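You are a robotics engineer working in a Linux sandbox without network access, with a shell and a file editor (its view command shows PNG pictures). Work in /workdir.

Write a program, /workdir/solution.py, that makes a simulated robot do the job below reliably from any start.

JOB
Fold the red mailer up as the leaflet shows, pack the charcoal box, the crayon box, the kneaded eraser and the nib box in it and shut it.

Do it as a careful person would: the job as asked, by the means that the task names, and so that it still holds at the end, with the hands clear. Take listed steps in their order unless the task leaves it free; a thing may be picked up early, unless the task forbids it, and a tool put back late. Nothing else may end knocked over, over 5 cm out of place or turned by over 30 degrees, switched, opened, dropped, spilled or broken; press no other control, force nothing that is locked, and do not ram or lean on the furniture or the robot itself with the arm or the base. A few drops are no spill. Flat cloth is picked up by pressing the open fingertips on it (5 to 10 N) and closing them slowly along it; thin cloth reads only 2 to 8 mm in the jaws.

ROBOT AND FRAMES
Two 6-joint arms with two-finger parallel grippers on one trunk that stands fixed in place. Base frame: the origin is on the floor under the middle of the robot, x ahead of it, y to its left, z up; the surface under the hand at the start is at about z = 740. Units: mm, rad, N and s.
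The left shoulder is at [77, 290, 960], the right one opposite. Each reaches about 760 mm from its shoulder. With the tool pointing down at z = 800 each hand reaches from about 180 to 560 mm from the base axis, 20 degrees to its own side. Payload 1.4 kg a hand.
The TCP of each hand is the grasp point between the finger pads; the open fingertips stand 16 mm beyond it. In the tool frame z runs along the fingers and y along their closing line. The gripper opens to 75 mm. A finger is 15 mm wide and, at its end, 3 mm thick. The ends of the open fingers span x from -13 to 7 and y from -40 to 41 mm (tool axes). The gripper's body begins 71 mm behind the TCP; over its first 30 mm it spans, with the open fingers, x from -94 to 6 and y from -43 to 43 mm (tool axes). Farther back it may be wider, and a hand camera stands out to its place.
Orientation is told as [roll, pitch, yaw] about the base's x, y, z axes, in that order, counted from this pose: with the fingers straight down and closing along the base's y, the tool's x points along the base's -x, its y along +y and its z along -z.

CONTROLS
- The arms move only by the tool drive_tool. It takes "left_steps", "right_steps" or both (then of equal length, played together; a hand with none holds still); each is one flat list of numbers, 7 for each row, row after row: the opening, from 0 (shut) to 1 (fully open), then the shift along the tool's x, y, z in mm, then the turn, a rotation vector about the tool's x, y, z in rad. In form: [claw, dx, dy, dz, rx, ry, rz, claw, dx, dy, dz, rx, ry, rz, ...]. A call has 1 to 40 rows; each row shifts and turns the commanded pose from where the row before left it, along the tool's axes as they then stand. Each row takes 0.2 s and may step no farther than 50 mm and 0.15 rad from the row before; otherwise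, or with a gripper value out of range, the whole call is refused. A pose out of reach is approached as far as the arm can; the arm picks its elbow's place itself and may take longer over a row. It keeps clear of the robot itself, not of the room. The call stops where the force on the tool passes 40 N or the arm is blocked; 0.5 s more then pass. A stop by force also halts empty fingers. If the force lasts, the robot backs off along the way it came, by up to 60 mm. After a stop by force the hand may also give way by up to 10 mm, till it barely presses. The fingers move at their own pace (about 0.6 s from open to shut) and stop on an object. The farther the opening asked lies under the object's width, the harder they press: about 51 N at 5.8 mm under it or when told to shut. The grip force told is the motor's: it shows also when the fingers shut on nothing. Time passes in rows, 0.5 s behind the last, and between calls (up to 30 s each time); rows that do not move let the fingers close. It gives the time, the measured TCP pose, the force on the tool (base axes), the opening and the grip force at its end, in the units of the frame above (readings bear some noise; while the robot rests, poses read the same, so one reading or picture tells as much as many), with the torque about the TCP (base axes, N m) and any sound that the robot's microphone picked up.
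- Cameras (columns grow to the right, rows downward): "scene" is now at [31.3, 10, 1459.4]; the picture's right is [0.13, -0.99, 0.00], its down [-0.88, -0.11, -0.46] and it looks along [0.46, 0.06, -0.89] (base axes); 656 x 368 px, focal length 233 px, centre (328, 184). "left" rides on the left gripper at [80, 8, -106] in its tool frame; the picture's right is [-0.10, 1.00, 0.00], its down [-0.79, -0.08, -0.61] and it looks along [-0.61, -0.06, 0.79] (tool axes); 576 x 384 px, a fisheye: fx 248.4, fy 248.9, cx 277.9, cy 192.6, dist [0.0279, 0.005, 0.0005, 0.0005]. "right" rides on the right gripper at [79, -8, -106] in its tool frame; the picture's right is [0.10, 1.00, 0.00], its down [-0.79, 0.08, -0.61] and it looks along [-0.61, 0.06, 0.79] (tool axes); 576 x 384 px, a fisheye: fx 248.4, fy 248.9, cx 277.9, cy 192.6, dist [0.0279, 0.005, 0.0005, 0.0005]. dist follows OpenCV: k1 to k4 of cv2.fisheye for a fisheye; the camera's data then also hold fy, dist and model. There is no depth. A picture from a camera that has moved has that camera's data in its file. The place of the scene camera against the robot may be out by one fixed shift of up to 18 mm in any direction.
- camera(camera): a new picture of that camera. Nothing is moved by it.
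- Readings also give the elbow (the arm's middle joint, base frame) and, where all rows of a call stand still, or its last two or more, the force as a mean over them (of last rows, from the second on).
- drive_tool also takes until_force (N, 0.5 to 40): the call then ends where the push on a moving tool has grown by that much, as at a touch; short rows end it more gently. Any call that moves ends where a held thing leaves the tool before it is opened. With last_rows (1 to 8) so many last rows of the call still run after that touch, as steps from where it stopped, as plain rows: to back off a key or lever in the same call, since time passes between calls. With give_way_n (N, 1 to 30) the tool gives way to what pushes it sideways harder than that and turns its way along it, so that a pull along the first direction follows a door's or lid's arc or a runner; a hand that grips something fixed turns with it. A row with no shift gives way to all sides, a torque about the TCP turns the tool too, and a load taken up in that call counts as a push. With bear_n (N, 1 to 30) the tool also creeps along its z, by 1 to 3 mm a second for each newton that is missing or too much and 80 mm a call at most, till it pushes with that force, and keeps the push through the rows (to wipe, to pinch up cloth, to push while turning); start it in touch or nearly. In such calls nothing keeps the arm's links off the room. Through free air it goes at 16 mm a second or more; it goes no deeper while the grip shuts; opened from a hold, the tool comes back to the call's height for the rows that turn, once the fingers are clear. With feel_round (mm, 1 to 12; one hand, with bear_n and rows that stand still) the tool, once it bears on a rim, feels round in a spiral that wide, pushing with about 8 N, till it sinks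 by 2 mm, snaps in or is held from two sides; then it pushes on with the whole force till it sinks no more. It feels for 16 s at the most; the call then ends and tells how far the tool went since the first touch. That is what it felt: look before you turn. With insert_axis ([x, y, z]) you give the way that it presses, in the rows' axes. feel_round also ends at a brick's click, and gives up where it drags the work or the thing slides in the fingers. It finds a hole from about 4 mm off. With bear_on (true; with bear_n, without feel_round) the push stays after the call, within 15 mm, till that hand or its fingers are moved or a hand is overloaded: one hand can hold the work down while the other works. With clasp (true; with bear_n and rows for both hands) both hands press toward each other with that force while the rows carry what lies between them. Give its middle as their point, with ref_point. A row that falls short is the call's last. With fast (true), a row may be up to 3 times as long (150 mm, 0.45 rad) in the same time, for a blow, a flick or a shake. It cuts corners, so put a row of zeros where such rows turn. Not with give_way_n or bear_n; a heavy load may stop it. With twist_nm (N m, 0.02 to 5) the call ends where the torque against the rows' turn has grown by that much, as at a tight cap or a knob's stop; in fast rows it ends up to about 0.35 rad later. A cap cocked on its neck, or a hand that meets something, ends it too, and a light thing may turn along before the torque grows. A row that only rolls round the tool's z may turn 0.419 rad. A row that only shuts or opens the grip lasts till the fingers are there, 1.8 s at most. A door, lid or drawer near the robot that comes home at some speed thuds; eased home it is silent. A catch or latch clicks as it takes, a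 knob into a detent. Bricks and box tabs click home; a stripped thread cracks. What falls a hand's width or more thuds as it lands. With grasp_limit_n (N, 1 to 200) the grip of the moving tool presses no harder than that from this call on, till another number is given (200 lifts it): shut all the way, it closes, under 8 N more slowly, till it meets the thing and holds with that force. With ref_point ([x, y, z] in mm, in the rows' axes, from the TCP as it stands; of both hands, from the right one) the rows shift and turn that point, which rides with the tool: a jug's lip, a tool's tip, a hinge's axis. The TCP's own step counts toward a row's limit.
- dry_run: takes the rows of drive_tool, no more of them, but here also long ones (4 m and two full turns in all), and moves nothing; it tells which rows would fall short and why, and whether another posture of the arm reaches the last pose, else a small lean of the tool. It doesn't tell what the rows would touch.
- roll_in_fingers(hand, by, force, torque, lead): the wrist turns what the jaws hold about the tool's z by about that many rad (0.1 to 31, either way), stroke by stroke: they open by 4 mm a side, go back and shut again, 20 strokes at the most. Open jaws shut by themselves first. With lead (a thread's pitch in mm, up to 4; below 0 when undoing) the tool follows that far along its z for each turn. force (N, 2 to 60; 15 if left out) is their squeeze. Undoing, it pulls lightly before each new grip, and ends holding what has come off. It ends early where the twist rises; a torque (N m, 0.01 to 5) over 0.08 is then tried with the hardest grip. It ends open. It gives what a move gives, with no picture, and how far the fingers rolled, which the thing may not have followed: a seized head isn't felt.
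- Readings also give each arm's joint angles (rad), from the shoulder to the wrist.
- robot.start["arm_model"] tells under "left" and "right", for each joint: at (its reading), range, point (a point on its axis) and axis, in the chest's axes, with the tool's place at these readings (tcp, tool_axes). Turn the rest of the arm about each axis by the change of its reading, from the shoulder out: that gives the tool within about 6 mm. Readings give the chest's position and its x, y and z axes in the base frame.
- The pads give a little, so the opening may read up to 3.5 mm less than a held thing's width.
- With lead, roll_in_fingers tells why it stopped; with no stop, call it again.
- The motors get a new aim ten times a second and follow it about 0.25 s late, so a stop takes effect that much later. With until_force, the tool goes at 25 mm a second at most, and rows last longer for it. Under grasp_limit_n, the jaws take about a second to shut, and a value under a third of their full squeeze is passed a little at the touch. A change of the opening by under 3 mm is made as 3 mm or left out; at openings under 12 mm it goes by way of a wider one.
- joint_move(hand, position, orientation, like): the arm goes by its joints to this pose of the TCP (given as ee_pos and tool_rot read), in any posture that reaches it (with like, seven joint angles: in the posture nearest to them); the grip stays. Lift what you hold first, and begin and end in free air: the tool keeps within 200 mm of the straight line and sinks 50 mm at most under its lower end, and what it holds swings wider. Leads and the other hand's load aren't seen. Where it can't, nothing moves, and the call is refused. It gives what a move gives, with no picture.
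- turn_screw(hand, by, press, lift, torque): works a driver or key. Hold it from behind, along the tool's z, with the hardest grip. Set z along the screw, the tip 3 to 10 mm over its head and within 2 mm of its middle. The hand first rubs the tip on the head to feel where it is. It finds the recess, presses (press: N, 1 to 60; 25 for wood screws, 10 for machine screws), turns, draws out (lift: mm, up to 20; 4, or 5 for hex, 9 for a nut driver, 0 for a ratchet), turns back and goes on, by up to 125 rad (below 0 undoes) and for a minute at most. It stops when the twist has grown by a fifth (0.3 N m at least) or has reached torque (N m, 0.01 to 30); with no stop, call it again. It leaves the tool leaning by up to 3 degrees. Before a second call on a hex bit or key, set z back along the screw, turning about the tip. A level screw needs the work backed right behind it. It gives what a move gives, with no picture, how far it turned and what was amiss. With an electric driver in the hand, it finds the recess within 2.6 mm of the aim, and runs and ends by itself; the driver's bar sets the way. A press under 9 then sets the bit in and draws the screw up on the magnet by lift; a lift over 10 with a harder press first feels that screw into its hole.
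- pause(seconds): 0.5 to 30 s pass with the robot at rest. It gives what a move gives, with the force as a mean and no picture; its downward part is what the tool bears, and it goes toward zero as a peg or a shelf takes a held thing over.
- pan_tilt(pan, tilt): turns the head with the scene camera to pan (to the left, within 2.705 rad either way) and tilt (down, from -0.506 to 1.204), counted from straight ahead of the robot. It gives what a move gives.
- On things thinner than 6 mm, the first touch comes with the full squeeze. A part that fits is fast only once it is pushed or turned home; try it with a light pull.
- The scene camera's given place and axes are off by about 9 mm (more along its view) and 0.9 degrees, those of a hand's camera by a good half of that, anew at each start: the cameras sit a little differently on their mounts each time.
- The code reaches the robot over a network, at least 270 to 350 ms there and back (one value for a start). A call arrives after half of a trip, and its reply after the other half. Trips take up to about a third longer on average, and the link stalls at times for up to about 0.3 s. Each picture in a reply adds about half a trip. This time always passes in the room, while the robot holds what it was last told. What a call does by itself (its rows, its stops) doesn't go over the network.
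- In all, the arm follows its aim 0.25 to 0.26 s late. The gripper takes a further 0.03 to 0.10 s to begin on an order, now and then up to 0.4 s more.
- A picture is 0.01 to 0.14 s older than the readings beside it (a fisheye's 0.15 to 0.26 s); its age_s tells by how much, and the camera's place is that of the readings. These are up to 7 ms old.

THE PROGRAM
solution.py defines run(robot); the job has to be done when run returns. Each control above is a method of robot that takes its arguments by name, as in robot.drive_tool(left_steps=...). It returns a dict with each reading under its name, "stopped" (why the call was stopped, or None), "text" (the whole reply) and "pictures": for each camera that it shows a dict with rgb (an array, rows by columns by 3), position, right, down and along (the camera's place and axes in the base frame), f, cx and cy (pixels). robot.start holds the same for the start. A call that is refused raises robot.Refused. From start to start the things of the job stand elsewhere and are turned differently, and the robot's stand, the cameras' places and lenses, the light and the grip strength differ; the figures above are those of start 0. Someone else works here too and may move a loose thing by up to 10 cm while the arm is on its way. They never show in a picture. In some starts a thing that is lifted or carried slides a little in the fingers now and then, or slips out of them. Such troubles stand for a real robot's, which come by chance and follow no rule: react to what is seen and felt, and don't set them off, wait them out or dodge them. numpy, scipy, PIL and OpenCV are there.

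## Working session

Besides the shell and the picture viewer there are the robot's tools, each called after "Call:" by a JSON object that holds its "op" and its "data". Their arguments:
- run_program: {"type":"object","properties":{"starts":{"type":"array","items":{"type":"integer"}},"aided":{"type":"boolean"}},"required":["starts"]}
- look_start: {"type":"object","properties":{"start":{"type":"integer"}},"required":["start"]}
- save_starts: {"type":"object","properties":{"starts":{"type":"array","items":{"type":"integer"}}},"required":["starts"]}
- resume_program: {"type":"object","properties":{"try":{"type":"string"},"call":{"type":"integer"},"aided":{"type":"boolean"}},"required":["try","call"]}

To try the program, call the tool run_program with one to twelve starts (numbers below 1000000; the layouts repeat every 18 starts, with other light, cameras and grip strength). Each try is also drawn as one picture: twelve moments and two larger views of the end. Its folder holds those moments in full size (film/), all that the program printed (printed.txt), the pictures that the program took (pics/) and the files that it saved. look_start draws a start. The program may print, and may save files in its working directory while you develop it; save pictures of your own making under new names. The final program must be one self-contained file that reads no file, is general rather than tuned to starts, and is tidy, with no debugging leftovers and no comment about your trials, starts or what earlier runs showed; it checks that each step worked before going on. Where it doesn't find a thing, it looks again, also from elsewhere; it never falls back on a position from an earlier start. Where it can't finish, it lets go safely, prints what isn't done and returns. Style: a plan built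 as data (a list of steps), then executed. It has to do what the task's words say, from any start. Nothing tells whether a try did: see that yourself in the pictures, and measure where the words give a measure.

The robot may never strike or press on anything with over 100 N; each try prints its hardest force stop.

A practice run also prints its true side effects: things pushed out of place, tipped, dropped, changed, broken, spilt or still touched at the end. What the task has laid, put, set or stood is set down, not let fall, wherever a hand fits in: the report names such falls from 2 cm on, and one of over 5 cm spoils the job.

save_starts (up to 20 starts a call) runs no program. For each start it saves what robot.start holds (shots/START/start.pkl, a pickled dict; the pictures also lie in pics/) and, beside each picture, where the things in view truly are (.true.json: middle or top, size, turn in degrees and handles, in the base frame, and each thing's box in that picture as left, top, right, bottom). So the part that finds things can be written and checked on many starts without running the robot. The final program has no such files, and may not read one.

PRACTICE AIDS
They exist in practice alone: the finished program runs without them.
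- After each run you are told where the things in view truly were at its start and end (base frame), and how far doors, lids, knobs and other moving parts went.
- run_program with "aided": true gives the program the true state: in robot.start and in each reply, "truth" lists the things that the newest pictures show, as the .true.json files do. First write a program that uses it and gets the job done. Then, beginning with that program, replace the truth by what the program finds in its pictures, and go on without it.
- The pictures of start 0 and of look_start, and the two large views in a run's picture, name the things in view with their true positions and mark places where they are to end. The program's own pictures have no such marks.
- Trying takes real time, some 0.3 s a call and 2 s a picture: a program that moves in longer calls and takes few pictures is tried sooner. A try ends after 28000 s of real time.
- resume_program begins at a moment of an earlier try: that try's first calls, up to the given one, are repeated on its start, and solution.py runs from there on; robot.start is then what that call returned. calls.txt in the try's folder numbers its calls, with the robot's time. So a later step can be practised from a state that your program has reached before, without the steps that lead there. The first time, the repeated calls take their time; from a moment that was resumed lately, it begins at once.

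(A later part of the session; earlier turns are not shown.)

```bash
cd /workdir && cat src/flap.py src/job.py src/walls.py
```

```text
CORNER = TIP + 6.0 * EX
MIDDLE = np.array([0.0, 35.0, 0.0])
PINCH_ANGLE = 45.0


def swung(a, b, degrees):
    return np.cos(np.radians(degrees)) * np.asarray(a) + np.sin(np.radians(degrees)) * np.asarray(b)


def tool(back, camera, lean=0.0):
    """Tool axes with the wrist toward back, then leaned toward the side that the camera is on."""
    z = -swung(back, camera, lean)
    y = unit(np.cross(z, camera))
    return np.column_stack([np.cross(y, z), y, z])


def fingertip(R, toward, opening, outside=0.0):
    """The tool point at the corner of the finger that lies toward a direction."""
    return CORNER + (opening / 2 + outside) * np.sign(R[:, 1] @ toward) * EY


def ease(hand, T):
    """How well an arm holds a pose: the room in its joints, and between its wrist and the stand's plate."""
    q, room = joints(hand, T)
    _, axes, at = chain(hand, q)
    balls = np.array([at[3], (at[2] + at[3]) / 2, at[4] + 60 * SIDE[hand] * axes[4], at[4], apply(T, (85, 0, -120))])
    gap = np.hypot(np.maximum(balls[:, 0] - 150, 0), np.maximum(np.abs(balls[:, 2] - 872) - 23, 0))
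    return min(room, (gap - [52, 46, 46, 36, 27]).min() / 100)


def placed(x, y, degrees):
    """The box's pose with the blank's middle at x, y, turned from where the lid points straight ahead."""
    return on_table(x, y, np.radians(degrees - 90)) @ pose(None, -MIDDLE)


def slide(start, end):
    """Poses of the box on its way from one to another, turning about the blank's middle."""
    a, b = apply(start, MIDDLE), apply(end, MIDDLE)
    spin = rotvec(end[:3, :3] @ start[:3, :3].T)
    count = 1 + int(max(np.linalg.norm(spin) / 0.13, np.linalg.norm(b - a) / 30))
    return [pose(turn(t * spin) @ start[:3, :3], a + min(1.0, 2.5 * t) * (b - a)) @ pose(None, -MIDDLE)
            for t in np.linspace(0, 1, count + 1)[1:]]


class Grip:
    """A way for one hand to take a flap whose crease lies on the table."""

    def __init__(self, hand, name, hinge, length, camera, lean):
        self.hand, self.name, self.length, self.lean = hand, name, length, lean
        self.hinge, self.axis = np.array([*hinge, CARD / 2]), PANELS[name][2]
        self.out, self.camera = np.cross(EZ, self.axis), camera * self.axis

    def along(self, angle):
        return swung(self.out, EZ, angle)

    def tool(self, angle):
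        return tool(self.along(angle), self.camera, self.lean)

    def way(self, angle, depth, opening=0.0, press=0.0, torque=0.0):
        lever = (self.length - depth) * self.along(angle)
        return Way(self.tool(angle), self.hinge + lever, opening, -press * EZ, CORNER,
                   torque * self.axis + press * np.cross(lever, EZ))

    def ease(self, box, angles, depth=15.0):
        return min(ease(self.hand, box @ self.way(angle, depth).pose) for angle in angles)

    def ease_to_take(self, box):
        edge = self.hinge + self.length * self.out
        ways = [Way(self.tool(PINCH_ANGLE), edge + 15 * self.out, 0), Way(self.tool(82), edge - 25 * self.out, 0),
                Way(self.tool(90), edge + 60 * EZ, 0), Way(self.tool(128), edge - 30 * self.out + 18 * EZ, 0)]
        return min(ease(self.hand, box @ way.pose) for way in ways)


SPOTS = {'front': ([(-40, -51.6), (40, -51.6)], 52.1), 'tuck': ([(-35, 203.8), (0, 203.8), (35, 203.8)], 45.6)}


def grips(name, hands=HANDS):
    hinges, length = SPOTS[name]
    return [Grip(hand, name, hinge, length, camera, lean)
            for hand in hands for hinge in hinges for camera in (-1, 1) for lean in (0, 18, 32)]
BENCH = pose(None, (0, 0, TABLE))


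def upright(camera):
    return tool(EZ, unit(np.asarray(camera) * [1, 1, 0]))


def toward_shoulder(hand, at):
    return unit([60.0 - at[0], 300.0 * SIDE[hand] - at[1], 0.0])


def easiest(options, least=0.06):
    """Of (merit, choice) pairs, the best choice."""
    merit, choice = max(options, key=lambda option: option[0], default=(-1.0, None))
    if merit < least:
        raise Trouble('it lies out of reach')
    return choice


class Job(Rig):
    """The arms together with what is known of the mailer: its pose and its creases' angles."""

    def __init__(self, robot):
        super().__init__(robot)
        self.box, self.angles = None, dict.fromkeys(PANELS, 0.0)
        self.items, self.far, self.near, self.leftmost = {}, None, None, None

    def sideways(self):
        """Where the long walls are raised: with the front wall to the right and the lid to the left."""
        return placed(min(480.0, self.far - 245), -75, 100)

    def facing(self):
        """Where the rest is done: with the front wall toward the robot."""
        return on_table(min(450.0, self.far - 215), 0, -np.pi / 2)

    def clear_height(self):
        return 50.0 if self.angles['front'] < 8 else 100.0

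    def go(self, hand, *ways, speed=25.0, frame=None, **options):
        self.move({hand: ways}, speed, self.box if frame is None else frame, **options)

    def goal(self, hand):
        return self.arms[hand].goal.carried(inv(self.box))

    def where(self, hand, point=TIP):
        return apply(inv(self.box) @ self.arms[hand].now(), point)

    def travel(self, goals, height=0.0, frame=None, **options):
        """Takes hands through the air, no lower than a height, the wrists turning joint by joint."""
        paths = {}
        for hand, ways in goals.items():
            ways = [way.carried(self.box if frame is None else frame) for way in ways]
            ends = [self.arms[hand].goal.free().about(TIP), ways[0].about(TIP)]
            a, b = [way.but(max(0.0, TABLE + height - way.at[2]) * EZ) for way in ends]
            qa, qb = [joints(hand, way.pose)[0] for way in (a, b)]
            paths[hand] = [a] + [b.but((1 - t) * (a.at - b.at), R=forward(hand, qa + t * (qb - qa))[:3, :3])
                                 for t in (0.25, 0.5, 0.75)] + [b] + ways
        self.move(paths, 40.0, **options)

    def home(self, *hands, height=110.0):
        spots = {hand: np.array([340.0, 300.0 * SIDE[hand], 160.0]) for hand in hands or HANDS}
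        self.travel({hand: [Way(upright(-EX), at, 75)] for hand, at in spots.items()}, height, BENCH)

    def bent(self, name, angle):
        """Notes where a crease springs back to from an angle."""
        self.angles[name] = max(self.angles[name], 0.68 * angle - 15)

    def hold_down(self, hand, R, at, force, height=90.0):
        way = Way(R, (*at, CARD), 0, -force * EZ, CORNER)
        self.travel({hand: [way.free(70 * EZ), way.free(10 * EZ)]}, height)
        self.go(hand, way.free(-3 * EZ), way, speed=4)

    def let_up(self, hand, shift=70 * EZ):
        way = self.goal(hand)
        self.go(hand, way.free(), way.free(0.1 * shift), way.free(shift))
DRAG_SPOTS = [np.array([s * x, y, CARD]) for s in (-1, 1)
              for x, y in ((116, -74), (116, 76), (126, 0), (183, 0), (106, 160), (45, 226), (60, -80))]
DRAG_PRESS, TABLE_GRIP = 8.0, 0.55


def best_drag(job, path):
    """Two spots on small panels, one for each hand, by which the blank can be slid farthest along a path."""
    options = []
    for a, b, lean in product(DRAG_SPOTS, DRAG_SPOTS, (10, 32)):
        if np.linalg.norm(a - b) < 220:
            continue
        ways = {hand: Way(tool(EZ, unit(np.cross(EZ, a - b)), lean), at, 0, point=CORNER)
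                for hand, at in zip(HANDS, (a, b))}
        count, least = -1, 0.4
        for box in [job.box] + path:
            room = min(ease(hand, box @ way.pose) for hand, way in ways.items())
            if room < 0.15 or apply(box, [a, b])[:, 0].min() < job.near or (box[:3, :3] @ unit(a - b))[1] < 0.5:
                break
            count, least = count + 1, min(least, room)
        if count > 0:
            options.append((count + least + np.linalg.norm(a - b) / 400 - lean / 300, (ways, path[:count])))
    return easiest(options)


def drag(job, goal):
    """Slides the flat blank toward a goal under the fingertips of both hands."""
    ways, path = best_drag(job, slide(job.box, goal))
    job.travel({hand: [way.but(50 * EZ), way.but(10 * EZ)] for hand, way in ways.items()}, 60)
    paths = {}
    for hand, way in ways.items():
        stops = [way.but(force=-DRAG_PRESS * EZ).carried(box) for box in [job.box] + path]
        pulls = [TABLE_GRIP * DRAG_PRESS * (b.at - a.at) / max(5.0, np.linalg.norm(b.at - a.at))
                 for a, b in zip(stops, stops[1:])]
        paths[hand] = ([stops[0].free(z * EZ) for z in (6, 2, -2)] + [stops[0]]
                       + [stop.but(force=stop.force + pull) for stop, pull in zip(stops, pulls[:1] + pulls)]
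                       + [stops[-1], stops[-1].free(), stops[-1].free(8 * EZ), stops[-1].free(60 * EZ)])
    job.move(paths, 14)
    job.box = path[-1]


def pry(job, grip):
    """Tips a flat flap up by its edge while the other finger bears on the card beyond its crease."""
    hand, wide, shut = grip.hand, grip.length + 22, grip.length - 2
    anchor = fingertip(grip.tool(90), -grip.out, grip.length + 11)

    def way(angle, opening, press=0.0, torque=0.0, push=0.0):
        return Way(grip.tool(angle), grip.hinge - 11 * grip.out + EZ, opening, -press * EZ - push * grip.out, anchor,
                   torque * grip.axis)
    job.travel({hand: [way(86.5, wide).but(50 * EZ), way(86.5, wide).but(10 * EZ)]}, 50)
    job.go(hand, way(86.5, wide).but(-3 * EZ), way(86.5, wide, 22, -300), speed=3)
    job.go(hand, *[way(86.5, shut, 22, -300, 3.5)] * 2, grasp_limit_n=16)
    job.go(hand, *[way(angle, shut, 22, min(160, 12 * (angle - 90)), 3.5)
                   for angle in (*range(88, 112, 2), 120, 127)], speed=3)
    job.note('pry', hand)
    job.bent(grip.name, 42)
    last = job.goal(hand).but(opening=70)
    job.go(hand, last, last.free(), last.free(10 * EZ), last.free(60 * EZ, R=grip.tool(100)), speed=10,
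           grasp_limit_n=200)


def take(job, grip):
    """Slips one finger under a flap that stands a little off the table and pinches it."""
    hand, R = grip.hand, grip.tool(42)
    edge = grip.hinge + grip.length * grip.along(job.angles[grip.name])
    depth = (edge[2] - 4.5) / grip.along(42)[2] + 2

    def way(shift, opening):
        return Way(R, edge - (depth - 2) * grip.along(42) + shift, opening, point=fingertip(R, grip.out, opening))
    job.travel({hand: [way(22 * grip.out + 50 * EZ, 22), way(22 * grip.out + 8 * EZ, 22)]}, 50)
    job.go(hand, way(22 * grip.out, 22), way(-3 * grip.out, 22), *[way(-3 * grip.out + EZ, 9)] * 3,
           *[way(3 * EZ, 0)] * 3, *[grip.way(42, depth)] * 2, speed=4)
    return depth


def pinched(job, hand):
    return 1.0 < job.arms[hand].width < 5.0


def let_go(job, grip, angle, depth):
    job.go(grip.hand, grip.way(angle, depth), *[grip.way(angle, depth, 30)] * 2, speed=8)
    job.go(grip.hand, grip.way(angle, -35, 30))


def pinch(job, grip, depth, height=90.0):
    """Takes a flap that stands clear of the table."""
    angle = job.angles[grip.name]
    job.travel({grip.hand: [grip.way(angle, -30, 32), grip.way(angle, -5, 32)]}, height)
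    job.go(grip.hand, grip.way(angle, depth, 32), *[grip.way(angle, depth)] * 3, speed=7)


def raise_front(job, hand):
    grip = easiest((min(0.4, g.ease_to_take(job.box), g.ease(job.box, (45, 90, 150), 22)) - g.lean / 300, g)
                   for g in grips('front', [hand]))
    if job.angles['front'] < 8:
        pry(job, grip)
    elif job.angles['front'] < 35:
        depth = take(job, grip)
        if pinched(job, hand):
            job.go(hand, *[grip.way(angle, depth, press=2, torque=200) for angle in (60, 80, 100)],
                   grip.way(76, depth), speed=6)
            job.bent('front', 100)
        let_go(job, grip, 52, depth)
    else:
        pinch(job, grip, 20, 0)
        job.go(hand, *[grip.way(angle, 20, press=4, torque=200) for angle in (85, 105, 125, 140, 150)], speed=6)
        job.note('front 150', hand)
        job.go(hand, *[grip.way(angle, 20, press=2) for angle in (130, 108)], speed=6)
        job.bent('front', 150)
        let_go(job, grip, job.angles['front'], 20)


def lid_point(angle, radius, x=0.0):
    """A point on the outer face of the back wall and lid while they stand in one plane."""
    return np.array([x, 51.6, CARD / 2]) + radius * swung(EY, EZ, angle) - CARD / 2 * swung(EY, EZ, angle + 90)


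def raise_back(job, hand, helper):
    nearer = -np.sign(job.box[0, 0]) * EX
    if job.angles['back'] < 35 and job.angles['back'] + job.angles['tuck'] < 8:
        pry(job, easiest((min(0.4, g.ease_to_take(job.box)) - g.lean / 300 - abs(g.hinge[0]) / 1000, g)
                         for g in grips('tuck', [hand])))
        return

    def way(angle, radius, slope, share=1.0):
        R = tool(swung(EY, EZ, slope), nearer, 15)
        return Way(R, lid_point(angle, radius), 0, share * 210 / radius * swung(EY, EZ, angle + 90),
                   fingertip(R, -EY, 0, 2.5))
    if job.angles['back'] < 35:
        job.hold_down(helper, tool(swung(-EY, EZ, 76), nearer, 15), (0, -8), 15)
        under = way(0, 215, 45, 0).but(5 * EZ)
        job.travel({hand: [under.but(50 * EZ), under.but(8 * EZ)]}, 50)
        job.go(hand, under, under.but(-30 * EY), way(8, 170, 45), speed=5)
        job.note('under', hand)
        job.go(hand, way(25, 160, 42), way(45, 150, 42), way(65, 125, 45), way(85, 90, 50), way(97, 65, 50),
               way(106, 48, 50), speed=14)
        job.note('106', hand)
        job.bent('back', 106)
        job.go(hand, way(85, 48, 50, 0.4), way(60, 55, 42, 0), way(40, 70, 42, 0), speed=10)
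        job.let_up(helper)
    else:
        R = tool(swung(-EY, EZ, 41), nearer, 15)
        fence = Way(R, (0, -54, 10), 0, point=fingertip(R, EY, 0, 2.5))
        job.travel({helper: [fence.but([0, -30, 60]), fence.but(-20 * EY), fence]}, 70)
        job.go(hand, way(60, 52, 42, 0))
        pushes = [way(*k) for k in ((80, 50, 45, 0.5), (100, 46, 50), (120, 42, 54), (135, 42, 54), (148, 42, 54))]
        job.move({hand: pushes, helper: [fence.but(force=-0.6 * push.force * EY) for push in pushes]}, 5, job.box)
        job.note('148', hand)
        job.bent('back', 148)
        job.move({hand: [way(125, 42, 54, 0.3), way(100, 44, 50, 0), way(70, 50, 45, 0), way(35, 90, 45, 0)],
                  helper: [fence, fence, fence.but(-20 * EY), fence.but([0, -40, 70])]}, 10, job.box)
```

```bash
cd /workdir && cat src/kin.py src/cam.py src/calib.py src/shape.py
```

```text
from itertools import product

import numpy as np
import cv2
from scipy.ndimage import gaussian_filter1d
from scipy.spatial.transform import Rotation as Rot

HANDS = ('left', 'right')
SIDE = {'left': 1.0, 'right': -1.0}
DOWN = np.diag([-1.0, 1.0, -1.0])
EX, EY, EZ = np.eye(3)
UPPER, FORE, FORE_BEND, WRIST, PALM, CRANK = 264.0, 252.2, 0.2402, 74.0, 166.3, 44.0
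Q_LOW = np.array([-2.58, -1.53, 0.04, -1.53, 0.04, -2.05])
Q_HIGH = np.array([3.01, 2.05, 3.05, 1.53, 3.10, 2.05])


def unit(v):
    v = np.asarray(v, float)
    return v / np.linalg.norm(v)


def turn(v):
    return cv2.Rodrigues(np.asarray(v, float))[0]


def rotvec(R):
    return Rot.from_matrix(R).as_rotvec()


def pose(R=None, p=(0, 0, 0)):
    T = np.eye(4)
    if R is not None:
        T[:3, :3] = R
    T[:3, 3] = p
    return T


def inv(T):
    return pose(T[:3, :3].T, -T[:3, :3].T @ T[:3, 3])


def apply(T, points):
    return np.asarray(points, float) @ T[:3, :3].T + T[:3, 3]


def read_pose(reply, hand):
    return pose(Rot.from_euler('xyz', reply[hand + '_tool_rot']).as_matrix() @ DOWN, reply[hand + '_ee_pos'])


def chain(hand, q):
    """Tool pose, joint axes and points on them for six joint angles."""
    s = SIDE[hand]
    out = np.array([np.cos(q[0]), -s * np.sin(q[0]), 0.0])
    n = np.array([-out[1], out[0], 0.0])

    def way(a):
        return np.sin(a) * out + np.cos(a) * EZ
    foot = np.array([60.0, 300.0 * s, 960.0])
    shoulder = foot + 20.0 * out
    elbow = shoulder + UPPER * way(q[1])
    wrist = elbow + FORE * way(q[1] + q[2] - FORE_BEND)
    pitch = q[1] + q[2] + q[3]
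    d, a = way(pitch), way(pitch - np.pi / 2)
    knuckle = wrist + WRIST * d
    R = turn(s * a * (q[4] - np.pi / 2)) @ np.column_stack([-a, n, d]) @ turn(-s * q[5] * EZ)
    T = pose(R, knuckle + PALM * R[:, 2] + CRANK * R[:, 0])
    axes = np.array([-s * EZ, n, n, n, s * a, -s * R[:, 2]])
    return T, axes, np.array([foot, shoulder, elbow, wrist, knuckle, knuckle])


def forward(hand, q):
    return chain(hand, q)[0]


def jacobian(hand, q):
    T, axes, points = chain(hand, q)
    return np.vstack([np.cross(axes, T[:3, 3] - points).T, axes.T])


def joints(hand, T):
    """Joint angles for a tool pose and how far (rad) they are from the nearest limit."""
    s = SIDE[hand]
    R = T[:3, :3]
    k = T[:3, 3] - PALM * R[:, 2] - CRANK * R[:, 0] - np.array([60.0, 300.0 * s, 960.0])
    out = unit([k[0], k[1], 0.0])
    n = np.array([-out[1], out[0], 0.0])
    pitch = np.arctan2(R[:, 2] @ out, R[2, 2]) % (2 * np.pi)
    d = np.sin(pitch) * out + np.cos(pitch) * EZ
    a = -np.cos(pitch) * out + np.sin(pitch) * EZ
    swing = np.arcsin(np.clip(R[:, 2] @ n, -1, 1))
    rest = (turn(a * swing) @ np.column_stack([-a, n, d])).T @ R
    w = k - WRIST * d - 20.0 * out
    r = np.linalg.norm(w)
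    c = (r * r - UPPER ** 2 - FORE ** 2) / (2 * UPPER * FORE)
    bend = np.arccos(np.clip(c, -1, 1))
    q1 = np.arctan2(w @ out, w[2]) - np.arctan2(FORE * np.sin(bend), UPPER + FORE * np.cos(bend))
    q2 = bend + FORE_BEND
    q = np.array([-s * np.arctan2(out[1], out[0]), q1, q2, pitch - q1 - q2,
                  np.pi / 2 + s * swing, -s * np.arctan2(rest[1, 0], rest[0, 0])])
    return q, min((q - Q_LOW).min(), (Q_HIGH - q).min(), (UPPER + FORE - 8.0 - r) / 200.0)
def camera_pose(picture):
    u, _, vt = np.linalg.svd(np.column_stack([picture['right'], picture['down'], picture['along']]))
    return pose(u @ vt, picture['position'])


def project(picture, p):
    """Pixels of points that are given in the camera's own axes."""
    r = np.maximum(np.hypot(p[..., 0], p[..., 1]), 1e-9)
    if 'dist' in picture:
        t = np.arctan2(r, p[..., 2])
        k, t2 = picture['dist'], t * t
        scale = t * (1 + t2 * (k[0] + t2 * (k[1] + t2 * (k[2] + t2 * k[3])))) / r
    else:
        scale = 1.0 / np.maximum(p[..., 2], 1e-3)
    return np.stack([picture['cx'] - 0.5 + picture['f'] * scale * p[..., 0],
                     picture['cy'] - 0.5 + picture.get('fy', picture['f']) * scale * p[..., 1]], -1)


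def rays(picture, pixels):
    """Unit directions, in the camera's own axes, of pixels."""
    pixels = np.asarray(pixels, float)
    x = (pixels[..., 0] + 0.5 - picture['cx']) / picture['f']
    y = (pixels[..., 1] + 0.5 - picture['cy']) / picture.get('fy', picture['f'])
    d = np.maximum(np.hypot(x, y), 1e-9)
    if 'dist' in picture:
        t, k = d.copy(), picture['dist']
        for _ in range(8):
            t2 = t * t
            t = d / (1 + t2 * (k[0] + t2 * (k[1] + t2 * (k[2] + t2 * k[3]))))
    else:
        t = np.arctan(d)
    return np.stack([x / d * np.sin(t), y / d * np.sin(t), np.cos(t)], -1)
LINK_MASS = np.array([1.5, 1.0, 0.45, 0.4, 0.6])
STIFFNESS = np.array([80.0, 80.0, 80.0, 10.0, 10.0, 10.0])
FLAWS = {'zero': (np.zeros(6), [0.015, 0.012, 0.012, 0.04, 0.04, 0.02]),
         'sag': (0.053 / STIFFNESS, 0.012 / STIFFNESS),
         'play': (np.array([2.2, 2.2, 2.2, 1.3, 1.3, 1.3]) * 1e-3, [6e-4] * 6),
         'stand': (np.zeros(6), [0.005, 0.005, 0.005, 6, 6, 3]),
         'mount': (np.zeros(6), [0.008, 0.008, 0.008, 4, 4, 4]),
         'lens': (np.zeros(3), [1.5, 1.5, 1.0])}
FLAW_MEAN, FLAW_SPREAD = [np.concatenate([v[i] for v in FLAWS.values()]) for i in (0, 1)]
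FINGERTIPS = np.array([[2.0, -38.5, 16.0], [2.0, 38.5, 16.0]])


def twist(x):
    return pose(turn(x[:3]), x[3:6])


def gravity(hand, q):
    """The torque (N m) that the arm's own weight puts on each joint."""
    T, axes, at = chain(hand, q)
    centres = np.array([(at[1] + at[2]) / 2, (at[2] + at[3]) / 2, 0.2 * at[3] + 0.8 * at[4],
                        at[4] + 20 * T[:3, 2], at[4] + 75 * T[:3, 2] + 8 * T[:3, 0]])
    load = np.triu(np.ones((6, 5)), -1) * LINK_MASS
    lever = load @ centres - load.sum(1)[:, None] * at
    return 9.81e-3 * (axes[:, 1] * lever[:, 0] - axes[:, 0] * lever[:, 1])


def true_pose(hand, flaws, q, load):
    """Where the tool truly is when the motors read q and the joints bear this load."""
    middle = pose(None, (400, 0, TABLE))
    return (middle @ twist(flaws[18:24]) @ inv(middle)
            @ forward(hand, q + flaws[:6] + flaws[6:12] * load + flaws[12:18] * np.tanh(load / 0.05)))


def with_lens(picture, lens):
    return dict(picture, cx=picture['cx'] + lens[0], cy=picture['cy'] + lens[1], f=picture['f'] + lens[2],
                fy=picture.get('fy', picture['f']) + lens[2])


def slopes(f, x, steps):
    r = f(x)
    return r, np.column_stack([(f(x + d) - r) / s for d, s in zip(np.diag(steps), steps)])


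def sample(image, pixels, border=0):
    flat = np.asarray(pixels, np.float32).reshape(len(pixels), -1, 2)
    out = cv2.remap(image, flat, None, cv2.INTER_LINEAR, borderValue=border)
    return out.reshape(pixels.shape[:-1] + image.shape[2:])


def redness(picture):
    rgb = picture['rgb'].astype(np.float32)
    return rgb[..., 0] - (rgb[..., 1] + rgb[..., 2]) / 2


def red_mask(picture):
    r, g, b = cv2.split(cv2.GaussianBlur(picture['rgb'].astype(np.float32), (0, 0), 0.8))
    return (r > 1.45 * g + 6) & (r > 1.35 * b + 6) & (g - b < 0.2 * (r - b) + 4)


def edge_normals(picture, points, ways):
    pixels = project(picture, points)
    d = project(picture, points + 0.5 * ways) - pixels
    return pixels, np.column_stack([-d[:, 1], d[:, 0]]) / np.maximum(np.linalg.norm(d, axis=1), 1e-9)[:, None]


def find_edges(red, clear, pixels, normals, window):
    """For each pixel, the sharpest end of red along its outward normal, and whether there is one."""
    t = np.arange(-window - 3, window + 3.1, 0.25)
    profile = sample(red, pixels[:, None] + t[None, :, None] * normals[:, None])
    fall = -4 * gaussian_filter1d(profile, 5, axis=1, order=1)[:, 12:-12]
    best = fall.argmax(1)
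    found = pixels + (t[12:-12][best] - 0.25)[:, None] * normals
    good = (fall.max(1) > 6) & (best > 0) & (best < fall.shape[1] - 1)
    return found, good & (sample(clear, found) > 0.99) & (sample(clear, pixels) > 0.99)


def fit_flat(picture, clear, seen, windows):
    """Refines the flat blank's pose in a camera's axes; gives it with its weights, or None."""
    points, ways = FLAT_EDGES
    red = redness(picture)
    for window in windows:
        pixels, normals = edge_normals(picture, apply(seen, points), ways @ seen[:3, :3].T)
        found, good = find_edges(red, clear, pixels, normals, window)
        if good.sum() < 60:
            return None

        def miss(x):
            at = project(with_lens(picture, x[6:]), apply(twist(x) @ seen, points[good]))
            return ((at - found[good]) * normals[good]).sum(1)
        for _ in range(4):
            r, J = slopes(miss, np.zeros(9), [1e-5] * 3 + [1e-3] * 6)
            w = 1 / (1 + (r * 8 / window) ** 2)
            H = (J.T * w) @ J
            seen = twist(-np.linalg.solve(H[:6, :6] + 1e-3 * np.eye(6), (J.T * w)[:6] @ r)) @ seen
    if (np.abs(r) < 1.0).sum() < max(60, 0.6 * good.sum()):
        return None
    spread = np.linalg.inv(H + 1e-6 * np.eye(9)) * 0.3 ** 2 + np.diag([1.1e-3] * 3 + [0.3] * 3 + [0.01] * 3) ** 2
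    return seen, np.linalg.cholesky(np.linalg.inv(spread)).T


def calibrate(views, tips, places):
    """Fits both arms' flaws and the blank's places to the views of the flat blank and of the fingertips."""
    n = len(FLAW_MEAN)
    mean = np.concatenate([FLAW_MEAN, FLAW_MEAN] + list(places))
    spread = np.concatenate([FLAW_SPREAD, FLAW_SPREAD] + [[40, 40, 0.1]] * len(places))
    x = mean.copy()
    for round_ in range(4):
        H, g, misses = np.diag(spread ** -2.0), (x - mean) / spread ** 2, []
        for view in views:
            hand = view['hand']

            def miss(y):
                camera = true_pose(hand, y, view['q'], view['load']) @ twist(y[24:30]) @ view['mount']
                off = inv(camera) @ on_table(*y[n:]) @ inv(view['seen'])
                return view['weights'] @ np.r_[cv2.Rodrigues(off[:3, :3])[0].ravel(), off[:3, 3], y[30:33]]
            at = np.r_[np.arange(n) + n * HANDS.index(hand), np.arange(3) + 2 * n + 3 * view['place']]
            r, J = slopes(miss, x[at], spread[at] * 1e-2)
            w = 1.0 if round_ < 2 else 1 / (1 + r @ r / 60)
            H[np.ix_(at, at)] += w * J.T @ J
            g[at] += w * J.T @ r
            misses.append(np.linalg.norm(r))
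        for hand, (picture, mount, pixels) in tips.items():
            def miss(y):
                return (project(with_lens(picture, y[6:]), apply(inv(twist(y) @ mount), FINGERTIPS))
                        - pixels).ravel() / 0.5
            at = np.arange(24, 33) + n * HANDS.index(hand)
            r, J = slopes(miss, x[at], spread[at] * 1e-2)
            H[np.ix_(at, at)] += J.T @ J
            g[at] += J.T @ r
        x = x - np.linalg.solve(H, g)
    return dict(zip(HANDS, x[:2 * n].reshape(2, n))), list(x[2 * n:].reshape(-1, 3)), misses
def block(xs, ys, zs):
    return np.array([(x, y, z) for x in xs for y in ys for z in zs], float)


def rod(a, b, radius):
    u = unit(np.cross(b - a, [0.3, 0.5, 0.1]))
    v = np.cross(unit(b - a), u)
    return np.array([end + radius * (np.cos(t) * u + np.sin(t) * v)
                     for end in (a, b) for t in np.arange(8) * np.pi / 4])


def hand_parts(hand, width):
    """The hand as the corners of convex parts, in tool axes."""
    cuts = [(16, -6, 7, 2.5), (0, -17, 7.5, 4), (-24, -38, 9, 10), (-36, -55, 9.5, 15), (-47, -94, 10, 20),
            (-64, -94, 10, 24)]
    parts = [np.vstack([block((x0, x1), (s * width / 2, s * (width / 2 + thick)), [z]) for z, x0, x1, thick in pair])
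             for s in (-1, 1) for pair in zip(cuts, cuts[1:])]
    y = 8 * SIDE[hand]
    return parts + [block((-94, 10), (-43, 43), (-82, -55)), block((-94, -70), (-18, 18), (-112, -82)),
                    rod(np.array([-44, 0, -82]), np.array([-44, 0, -195]), 31),
                    block((-20, 72), (y - 8, y + 8), (-126, -114)), block((68, 100), (y - 15, y + 15), (-136, -104))]


def arm_parts(hand, T, width):
    """The hand, wrist and arm as convex parts in the base frame."""
    _, axes, at = chain(hand, joints(hand, T)[0])
    out = SIDE[hand] * axes[4]
    return [apply(T, part) for part in hand_parts(hand, width)] + [
        rod(at[4] + 25 * out, at[4] + 90 * out, 32), rod(at[3] - 36 * axes[3], at[3] + 36 * axes[3], 36),
        rod(at[3], at[4] + 60 * out, 30), rod(at[2], at[3], 45), rod(at[1], at[2], 45)]
```

```bash
cd /workdir && cat src/items.py src/dev.py src/cal1.py src/devjob.py src/m4.py src/m5.py src/m2.py; cat tools/check.py tools/view.py
```

```text
ITEMS = {'charcoal box': (82.0, 32.0), 'kneaded eraser': (42.0, 32.0), 'nib box': (52.0, 26.0),
         'crayon box': (70.0, 30.0)}
ITEM_HEIGHT, ITEM_SQUEEZE, PACK_LEAN = 16.0, 6.0, 38.0
PADS = np.array([2.0, 0.0, 11.0])


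def footprint(name, margin=0.0):
    x, y = np.array(ITEMS[name]) / 2 + margin
    return block((-x, 0, x), (-y, 0, y), [0])


def gap_to(name, place, points):
    """How far the nearest of some points is from an item."""
    half = np.r_[ITEMS[name], ITEM_HEIGHT] / 2
    return np.linalg.norm(np.maximum(np.abs(apply(inv(place), points) - half * EZ) - half, 0), axis=-1).min()


def grasps(job, name, place, leans, stretch=False):
    """Ways to hold an item, in its own axes, as (merit, hand, way); with stretch, also awkward ones."""
    length, width = ITEMS[name]
    sides = [(s * EX, width, length) for s in (-1, 1)] + [(s * EY, length, width) for s in (-1, 1) if stretch]
    for hand, (camera, span, depth), lean, near in product(HANDS, sides, leans, (0, 1) if stretch else (0,)):
        way = Way(tool(EZ, camera, lean), 9.5 * EZ + near * (depth / 2 - 7) * camera, min(75.0, span + 22), point=PADS)
        tips = apply(place @ way.pose, TIP + block((-8, 8), (-way.opening / 2 - 3, way.opening / 2 + 3), [0]))
        if span < 72 and all(gap_to(other, at, tips) > 3 for other, at in job.items.items() if other != name):
            room = min(ease(hand, place @ way.but(z * EZ).pose) for z in (0, 35))
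            yield min(room, 0.1 if span > 60 or near or lean > 48 else 0.4 if span > width else 0.5), hand, way


def packable(job, name, place):
    return max((room for room, _, _ in grasps(job, name, place, [PACK_LEAN])), default=-1.0)


def in_the_way(job, name, place, margin):
    """Whether an item there lies where the blank will sweep or the hands will work."""
    corners = apply(place, footprint(name, margin))
    middles = np.array([apply(box, MIDDLE) for box in slide(job.box, job.sideways())])
    return (np.linalg.norm(corners[:, None] - middles, axis=2).min() < 228
            or ((corners[:, 0] < middles[-1, 0] + 45) & (np.abs(corners[:, 1] + 35) < 305)).any())


def parking_spot(job, name, hand, way):
    options, start = [], job.items[name][:3, 3]
    for x, y in product(np.arange(job.near + 30, job.far - 60, 20), np.arange(-400, job.leftmost + 1, 20)):
        for yaw in np.radians([0, -30 * np.sign(y)]) if y * SIDE[hand] > 200 else ():
            spot = on_table(x, y, yaw + np.pi * (way.R[0, 0] > 0.5))
            if in_the_way(job, name, spot, 10) or any(gap_to(other, at, apply(spot, footprint(name))) < 35
                                                      for other, at in job.items.items() if other != name):
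                continue
            room = min(ease(hand, spot @ way.pose), packable(job, name, spot), 0.35)
            options.append((room - np.linalg.norm(spot[:3, 3] - start) / 3000, spot))
    return easiest(options)


def pick(job, name, hand, way, lift):
    """Takes an item off the table, after a look at it from just above; tells whether it is held."""
    for _ in range(3):
        was = job.items[name]
        job.travel({hand: [way.but(45 * EZ, opening=75)]}, job.clear_height(), was)
        job.find(name, hand)
        if np.abs(apply(was, footprint(name)) - apply(job.items[name], footprint(name))).max() < 15:
            break
    place = job.items[name]
    job.go(hand, way.but(22 * EZ), way, way, speed=10, frame=place)
    job.go(hand, *[way.but(opening=0)] * 6, frame=place, grasp_limit_n=ITEM_SQUEEZE)
    job.go(hand, way.but(lift * EZ, opening=0), speed=15, frame=place)
    return holds(job, hand)


def holds(job, hand):
    return job.arms[hand].width > 18


def set_down(job, hand, way, place, spare, away):
    job.go(hand, way.but(6 * EZ, opening=0), way.but(-EZ, opening=0), way.but(-EZ, opening=0), speed=6, frame=place)
    opened = way.but(opening=job.arms[hand].width + spare)
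    job.go(hand, opened, opened, opened.but(0.25 * away), opened.but(away), speed=15, frame=place, grasp_limit_n=200)


def park(job, name):
    hand, way = easiest([(merit * (1 - abs(way.R[2, 0] + 0.5) / 10), (hand, way))
                         for merit, hand, way in grasps(job, name, job.items[name], (0, 20, 35, 45, 51), True)], 0.0)
    spot = parking_spot(job, name, hand, way)
    if pick(job, name, hand, way, 22):
        job.travel({hand: [way.but(22 * EZ, opening=0)]}, 0, spot)
        job.items[name] = spot
    set_down(job, hand, way, job.items[name], 22, 50 * EZ)
import pickle as _pk


class Logged:
    def __init__(self, robot):
        self.r = robot; self.start = robot.start; self.Refused = robot.Refused
        self.log = [('start', {}, self._slim(robot.start))]; self.notes = []

    def _slim(self, r):
        r = dict(r)
        r['pictures'] = {c: {k: v for k, v in p.items() if k != 'rgb'} for c, p in r.get('pictures', {}).items()}
        return r

    def __getattr__(self, name):
        def f(**kw):
            try:
                r = getattr(self.r, name)(**kw)
            except self.Refused as e:
                self.log.append((name, kw, {'refused': str(e), 'pictures': {}}))
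                raise
            self.log.append((name, kw, self._slim(r)))
            return r
        return f

    def note(self, *a):
        self.notes.append((len(self.log) - 1,) + a)

    def dump(self):
        _pk.dump((self.log, self.notes), open('log.pkl', 'wb'))


_out = open('out.txt', 'w')


def print(*a, end='\n'):
    _out.write(' '.join(str(x) for x in a) + end); _out.flush()
np.set_printoptions(suppress=True, linewidth=200)
CAL={'left': [-0.00559844508548318, -0.004254773464648818, 0.0012413814850654537, 0.003896082896246, 0.031218411704069672, -0.0021596579725001465, 0.0007607682899146385, 0.0006987827796622716, 0.0006369689391065109, 0.006413598851696023, 0.005073898596261931, 0.005016403982611668, 0.0024183171842282257, 0.002189412491406209, 0.0022030991019151755, 0.0014936375097000297, 0.0011124660359267547, 0.0009800202502243728, -0.0004637910808391951, -0.012496081251960599, -4.70726093394269e-05, 4.7043033126073945, -1.4766272366654685, 2.8337142593343874, -0.008173049323984823, 0.001961565591374687, 0.0006324109041983762, 3.980936664617798, -1.6245055641381594, -3.239380184200088, -0.17448119971062642, 0.2108370365914217, 0.13589439447057425], 'right': [0.011030768217497777, -0.008411697329829191, -0.0020847238739151834, -0.06574227516449005, -0.009421785698960605, -0.01800980113090543, 0.0006838148457650418, 0.0006575271738240695, 0.0006505874602290927, 0.00479873295894852, 0.005574846155483621, 0.0049556341506680965, 0.0027134297619139237, 0.0021790302454322073, 0.0021947908136392747, 0.000544423155210654, 0.0016315933941436934, 0.0006530054992987362, -0.00466070555193887, -0.0030740575620395796, -7.960185236106622e-05, -4.8082399769917386, 1.3574100463756058, 1.7396784504473428, -0.003590632068941396, -0.0035338096821084363, -0.001978018553711499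, -1.146970013900528, -5.1346855653969525, 6.171802204500614, -0.03949174368806349, 0.21442527567240707, 0.04880576349678313]}
PLACE=[381.61940726597385, 8.29854175575967, -1.5064801034288289]
SHORT={'front wall':'front','back wall':'back','lid':'lid','lid tuck flap':'tuck','tuck flap':'tuck'}
for _t,_n in (('L','left'),('R','right')):
    SHORT.update({_n+' '+k:v+' '+_t for k,v in {'front ear':'front ear','back ear':'back ear','outer wall':'outer','wall top':'top','inner wall':'inner','lid wing':'wing'}.items()})
class Dev(Job):
    def __init__(s,robot):
        Job.__init__(s,robot); s.r=robot
        for h in HANDS: s.arms[h].flaws=np.array(CAL[h]); s.arms[h].rest(s.arms[h].width if s.arms[h].width>15 else 0)
        s.off=on_table(*PLACE)@inv(on_table(377,3,np.radians(-87))); s.true=s.box=on_table(*PLACE); s.ang={}; s.things={}
        s.far,s.near,s.leftmost=725,307,350
        s.items={n:s.off@on_table(x,y,np.radians(a)) for n,(x,y,a) in zip(ITEMS,((542,316,-117),(378,283,107),(585,-254,97),(357,-305,-44)))}
    def find(s,name,h):
        if hasattr(s,'mock'): return
        print('%3d'%(len(s.r.log)-1),'find',name,end='');s.peek(h);print((place_of(inv(s.items[name])@s.things[name])*[1,1,57.3]).round(0));s.items[name]=s.things[name]
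    def move(s,*a,**k):
        n=len(s.heard)
        try: Job.move(s,*a,**k)
        finally:
            ex=[l for l in s.heard[n:].split('\n') if l and not l.startswith(('left_','right_','left joints','right joints','chest','head','time'))]
            if ex: print('TEXT',ex)
    def peek(s,*cams):
        old=dict(s.ang)
        for c in cams:
            for t in s.r.camera(camera=c)['truth']:
                if t['name']=='red mailer':
                    s.true=s.off@on_table(*t['centre'][:2],np.radians(t['yaw'])); s.m=t
                elif 'now' in t: s.ang[SHORT.get(t['name'][11:],t['name'][11:])]=t['now']
                elif 'centre' in t and 'yaw' in t: s.things[t['name']]=s.off@on_table(*t['centre'][:2],np.radians(t['yaw']))
        print('  | box',(place_of(inv(s.box)@s.true)*[1,1,57.3]).round(0),'z',s.m['centre'][2]-741,'tilt',s.m['tilt'],{k:v for k,v in s.ang.items() if abs(v-old.get(k,0))>1.6})
    def note(s,tag,h,*cams):
        a=s.arms[h];g=s.goal(h)
        print('%3d'%(len(s.r.log)-1),tag,h[0],s.where(h,g.point).round(1),'goal',g.at.round(1),'F',(s.box[:3,:3].T@a.felt(g.point)).round(1),'w',a.width,end='')
        s.peek(*(cams or [h]))
    def look(s,*cams):
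        print('%3d'%(len(s.r.log)-1),'look',end='');s.peek(*(cams or ('scene','left','right')))
        s.items.update({k:v for k,v in s.things.items() if k in ITEMS}); s.box=s.true; s.angles.update({k:v for k,v in s.ang.items() if k in PANELS})
def run(robot):
    robot=Logged(robot)
    try: main(Dev(robot))
    except Exception:
        import traceback;print(traceback.format_exc()[-700:])
    finally: robot.dump()
def main(job):
    job.go('right',job.goal('right').but(40*EZ,opening=75),grasp_limit_n=200);job.look()
    for name in ITEMS:
        if in_the_way(job,name,job.items[name],0) or packable(job,name,job.items[name])<.2: park(job,name);job.find(name,'scene');print(place_of(job.items[name]))
    for i in range(2):
        drag(job,job.sideways());job.look('scene')
        if len(slide(job.box,job.sideways()))<2: break
    job.home('left')
    for i in range(3): raise_front(job,'right');job.look('scene','right')
    for i in range(3): raise_back(job,'left','right');job.look('scene','left')
def main(job):
    if hasattr(job,'mock'): job.box=job.sideways()
    job.look('scene')
    for i in range(3): raise_front(job,'right');job.look('scene','right')
    job.home('right')
    for i in range(3): raise_back(job,'left','right');job.look('scene','left')
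def side(x,s,h,b=30,Y=-8):
    t=' R' if s>0 else ' L';u=s*EX;a=x.arms[h]
    R0=ori2(s,0,b);G=lambda sp,*p,**o:x.go(sp,o,**{h:list(p)})
    def rep2(t): x.rep(h,t,h)
    lift1(x,h,np.array([s*207.9,-6,0]),u,lambda an:ori2(s,-an,0),70,42,9,100)
    x.box=x.true;H=hold(x,(-60,0),18,ori2(-1,40,0),0)
    def W(al,be,r,w,an,k=1):
        F=frames({'outer'+t:al,'top'+t:be/2,'inner'+t:be/2});p=apply(F['inner'+t],[s*(158.2+r),Y,-1.5])
        c=[apply(F['top'+t],[s*154.7,Y,0]),np.array([s*98.2,Y,1.5])]
        f=np.linalg.lstsq([np.cross(-s*EY,p-q) for q in c]+[6*F['inner'+t][:3,0],EY],[tau(97,be/2),tau(105,al),0,0],rcond=None)[0]
        return Way(ori2(s,an,np.interp(al,[20,70],[0,b])),p,w,k*f,pad(R0,-u,w,2.5,6))
    P=W(0,0,62,0,30,0).but(4*EZ)
    G(25,P.but(50*EZ),P.but(8*EZ),grasp_limit_n=200);G(4,P,P.but(-20*u+EZ));rep2('under')
    for k in ((12,20,35,0,28),(35,30,34,0,20),(60,45,33,0,5),(80,58,32,10,0),(88,72,31,35,0),(90,90,30,44,0),(90,110,31,42,0),(90,130,33,36,0),(90,150,33,26,0,.5)):
        G(5,W(*k));rep2(k)
    Z=Way(R0,[s*94.7,Y,20],0,point=TIP+6*EX)
    G(3,Z.but(opening=14),Z.but(opening=14),grasp_limit_n=25);rep2('14')
    G(3,Z,Z,Z,Z);rep2('shut')
    G(2,Z.but(force=(0,0,-10)));rep2('press')
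    G(3,Z,Z.but(opening=40),Z.but(opening=40));rep2('open')
    G(25,Z.but(80*EZ,opening=40));rep2('up')
def take(x,h,name,hinge,u,L,R,an0=42):
    v=lambda an:u*np.cos(np.radians(an))+EZ*np.sin(np.radians(an));G=lambda sp,*p,**o:x.go(sp,o,**{h:list(p)})
    e=hinge+L*v(14);d=(e[2]-4.5)/v(an0)[2]
    P=lambda p,w:Way(R(an0),p,w,point=pad(R(an0),u,w,0,6))
    t=e-d*v(an0)
    G(25,P(t+20*u+50*EZ,22),P(t+20*u+8*EZ,22));G(4,P(t+20*u,22),P(t-3*u,22));x.rep(h,'under',h)
    G(4,P(t-3*u+EZ,9),*[P(t+3*EZ,0)]*3);x.rep(h,'shut',h);x.box=x.true
    return d
def ear(x,h='left'):
    u=-EX;hinge=np.array([-94.8,66,1.5]);L=46.7;G=lambda sp,*p,**o:x.go(sp,o,**{h:list(p)})
    v=lambda an:u*np.cos(np.radians(an))+EZ*np.sin(np.radians(an));ax=np.cross(u,EZ)
    a=x.arms[h];R=lambda an:ori2(-1,90-an,40)
    def rep(t): print(*wrench(x,h,hinge),end='');x.rep(h,t,h)
    lift1(x,h,hinge+L*u-1.5*EZ,u,lambda an:ori2(-1,-an,25),57,38,9,50);x.box=x.true
    d=take(x,h,'',hinge,u,L,R)
    W=lambda an,d,w=0,F=0,m=0:Way(R(an),hinge+(L-d)*v(an),w,-F*EZ,TIP+6*EX,m*ax-np.cross((L-d)*v(an),-F*EZ))
    G(4,W(42,d),W(65,d),W(90,d));rep(90)
    G(4,W(70,d),W(48,d),W(48,d,20),W(48,d,20));rep('open');x.box=x.true
    G(4,W(44,16,20),*[W(44,16)]*4);rep('shut')
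    G(4,*[W(an,16,0,2,tau(47,an)) for an in (65,90,110,130,142)]);rep(142)
    P=lambda an,b,w,F:Way(R(b),hinge+(L-14)*v(an)-1.5*v(an+90),w,F*v(an+90),pad(R(90),u,w,0,6))
    G(4,P(142,142,3,3),P(146,130,30,3),P(148,120,45,3),P(150,100,45,3));rep('roll')
    G(3,P(165,100,45,5));rep(165)
    G(3,P(178,100,45,15));rep(178)
    G(5,P(150,100,45,0),P(110,100,45,0),P(80,85,45,0));rep('free')
    G(5,W(88,16,30),*[W(88,16)]*3)
    for an in (60,38):
        G(5,W(an,16));rep(an);G(5,W(an+20,16),*[W(an+20,16,40)]*3);rep('open');G(5,*[W(an+20,16)]*3)
    G(5,*[W(60,16,40)]*3);G(20,W(60,-50,40))
def main(x):
    x.go(right=[Way(ori2(1,0,0),[220,0,100],75)],left=[Way(ori2(1,0,0),[-220,0,100],75)])
    side(x,1,'right')
    H=x.goal('left');x.go(left=[H.free(),H.free([-50,0,80])],right=[Way(ori2(1,0,0),[220,0,120],75)])
    x.look('scene');x.box=x.true
    ear(x)
import sys;sys.path.insert(0,'/workdir/tools')
from view import *
import traceback
os.chdir('/tmp');g={};exec(compile(open('/workdir/solution.py').read(),'/workdir/solution.py','exec'),g);g['print']=lambda *a,**k:None
m=Mock(g,1);x=g['Dev'](m);rows={h:[] for h in x.arms};x.mock=True
orig=g['Arm'].row;total=[0];shots=[]
def row(a,w):
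    r=orig(a,w);rows[a.hand].append((w.pose,w.opening,min(a.solve(w)[1],g['joints'](a.hand,a.command)[1]),a.command));return r
g['Arm'].row=row
def drive(**kw):
    n=max(map(len,rows.values()));best=(99,-1,-1);st=(99,-1,-1);low=(999,-1);room=9;far=0;total[0]+=n*.2+.9
    for k in list(range(0,n,3))+[n-1]:
        P={};C={}
        for h,a in x.arms.items():
            T,o,r,c=rows[h][k] if rows[h] else (a.goal.pose,a.goal.opening,9,a.command);C[h]=g['arm_parts'](h,c,o);P[h]=g['arm_parts'](h,T,o);room=min(room,r)
            if rows[h]:
                st=min(st,closest(P[h][:-1],[STAND],99),closest(C[h][:-1],[STAND],99));low=min([low]+[(p[:,2].min()-740,i) for i,p in enumerate(P[h]) if i not in(0,5,1,6)])
                Q=np.vstack(P[h]);far=max(far,(Q[:,0]-.15*(Q[:,2]-740)).max())
        best=min(best,closest(P['left'],P['right'],99),closest(C['left'],C['right'],99))
    m.n+=1
    if best[0]<20 or st[0]<20 or low[0]<8 or room<.08 or far>x.far-10:
        f=[s for s in traceback.extract_stack() if 'solution' in s.filename and s.name not in('move','go','travel','main')]
        print(m.n,'/'.join(s.name+':%d'%s.lineno for s in f),[h for h in rows if rows[h]],'arms %.0f %s %s'%(best[0],NAMES[best[1]],NAMES[best[2]]),'stand %.0f %s'%(st[0],NAMES[st[1]]),'low %.0f %s'%(low[0],NAMES[low[1]]),'room %.2f'%room,'far %d'%(far-x.far))
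    r={'text':'left_','stopped':None}
    for h,a in x.arms.items():
        T=g['forward'](h,a.aim);rows[h].clear()
        r.update({h+'_ee_pos':T[:3,3],h+'_tool_rot':g['Rot'].from_matrix(T[:3,:3]@g['DOWN']).as_euler('xyz'),h+'_grip_width':max(2,a.goal.opening),h+'_force':[0,0,0],h+'_grasp_force':0})
    m.log.append((0,0,r));return r
m.drive_tool=drive;m.pause=lambda **k:None
def note(tag,*a): shots.append((tag,x.box.copy(),dict(x.angles),{h:(a.goal.pose,a.goal.opening) for h,a in x.arms.items()}))
x.look=lambda *a:None;x.note=note
try: g['main'](x);print('ok',m.n,'calls %.0f s'%total[0])
except g['Trouble'] as e: print('call',m.n+1,e,{h:a.aim.round(2) for h,a in x.arms.items()},[s.name+':%d'%s.lineno for s in traceback.extract_tb(e.__traceback__)][1:-3])
pickle.dump(shots,open('/tmp/shots.pkl','wb'))
from mock import *
def slabs(g,B,angles):
    F=g['frames'](angles)
    return {n:g['apply'](B@F[n],np.vstack([p[3]+[0,0,1.5],p[3]-[0,0,1.5]])) for n,p in g['PANELS'].items()}
def render(parts,az,el,centre,scale=1.2,size=(480,400),label=''):
    """parts: list of (points,bgr). z-buffer, orthographic; az = where the viewer stands (deg, base frame)"""
    a,e=np.radians([az,el]);d=-np.array([np.cos(a)*np.cos(e),np.sin(a)*np.cos(e),np.sin(e)])
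    r=np.array([-np.sin(a),np.cos(a),0]);dn=np.cross(d,r);M=np.array([r,dn,d])
    im=np.full((size[1],size[0],3),235,np.uint8);zb=np.full(im.shape[:2],1e9,np.float32);idb=np.zeros(im.shape[:2],np.int32)
    for k,(P,c) in enumerate(parts):
        Q=(P-centre)@M.T*scale+[size[0]/2,size[1]/2,0];h=ConvexHull(Q)
        for s,eq in zip(h.simplices,h.equations):
            if eq[2]>-1e-3: continue
            t=Q[s];x0,y0=np.clip(np.floor(t[:,:2].min(0)),0,size).astype(int);x1,y1=np.clip(np.ceil(t[:,:2].max(0))+1,0,size).astype(int)
            if x1<=x0 or y1<=y0: continue
            m=np.zeros((y1-y0,x1-x0),np.uint8);cv2.fillConvexPoly(m,((t[:,:2]-[x0,y0])*16).astype(np.int32),1,shift=4)
            z=np.clip(-(eq[0]*np.arange(x0,x1)[None]+eq[1]*np.arange(y0,y1)[:,None]+eq[3])/eq[2],t[:,2].min(),t[:,2].max())
            m=(m>0)&(z<zb[y0:y1,x0:x1]);zb[y0:y1,x0:x1][m]=z[m];idb[y0:y1,x0:x1][m]=k+1
            im[y0:y1,x0:x1][m]=np.array(c)*(0.55+0.45*abs(eq[:3]@[.3,.5,.81]))
    ed=(idb!=np.roll(idb,1,0))|(idb!=np.roll(idb,1,1));im[ed]=im[ed]*0.6
    cv2.putText(im,label,(4,16),0,.5,(0,0,0));return im
def scene(g,B,angles,hands):
    parts=[(p,(70,70,230)) for p in slabs(g,B,angles).values()]
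    for h,(T,w) in hands.items(): parts+=[(p,(230,160,90) if h=='left' else (110,200,110)) for p in g['arm_parts'](h,T,w)[:-1]]
    return parts
def views(g,B,angles,hands,label='',which=((180,8),(270,3),(180,89)),**k):
    p=scene(g,B,angles,hands);return [render(p,az,el,B[:3,3]+[0,0,90],label=label,**k) for az,el in which]
```

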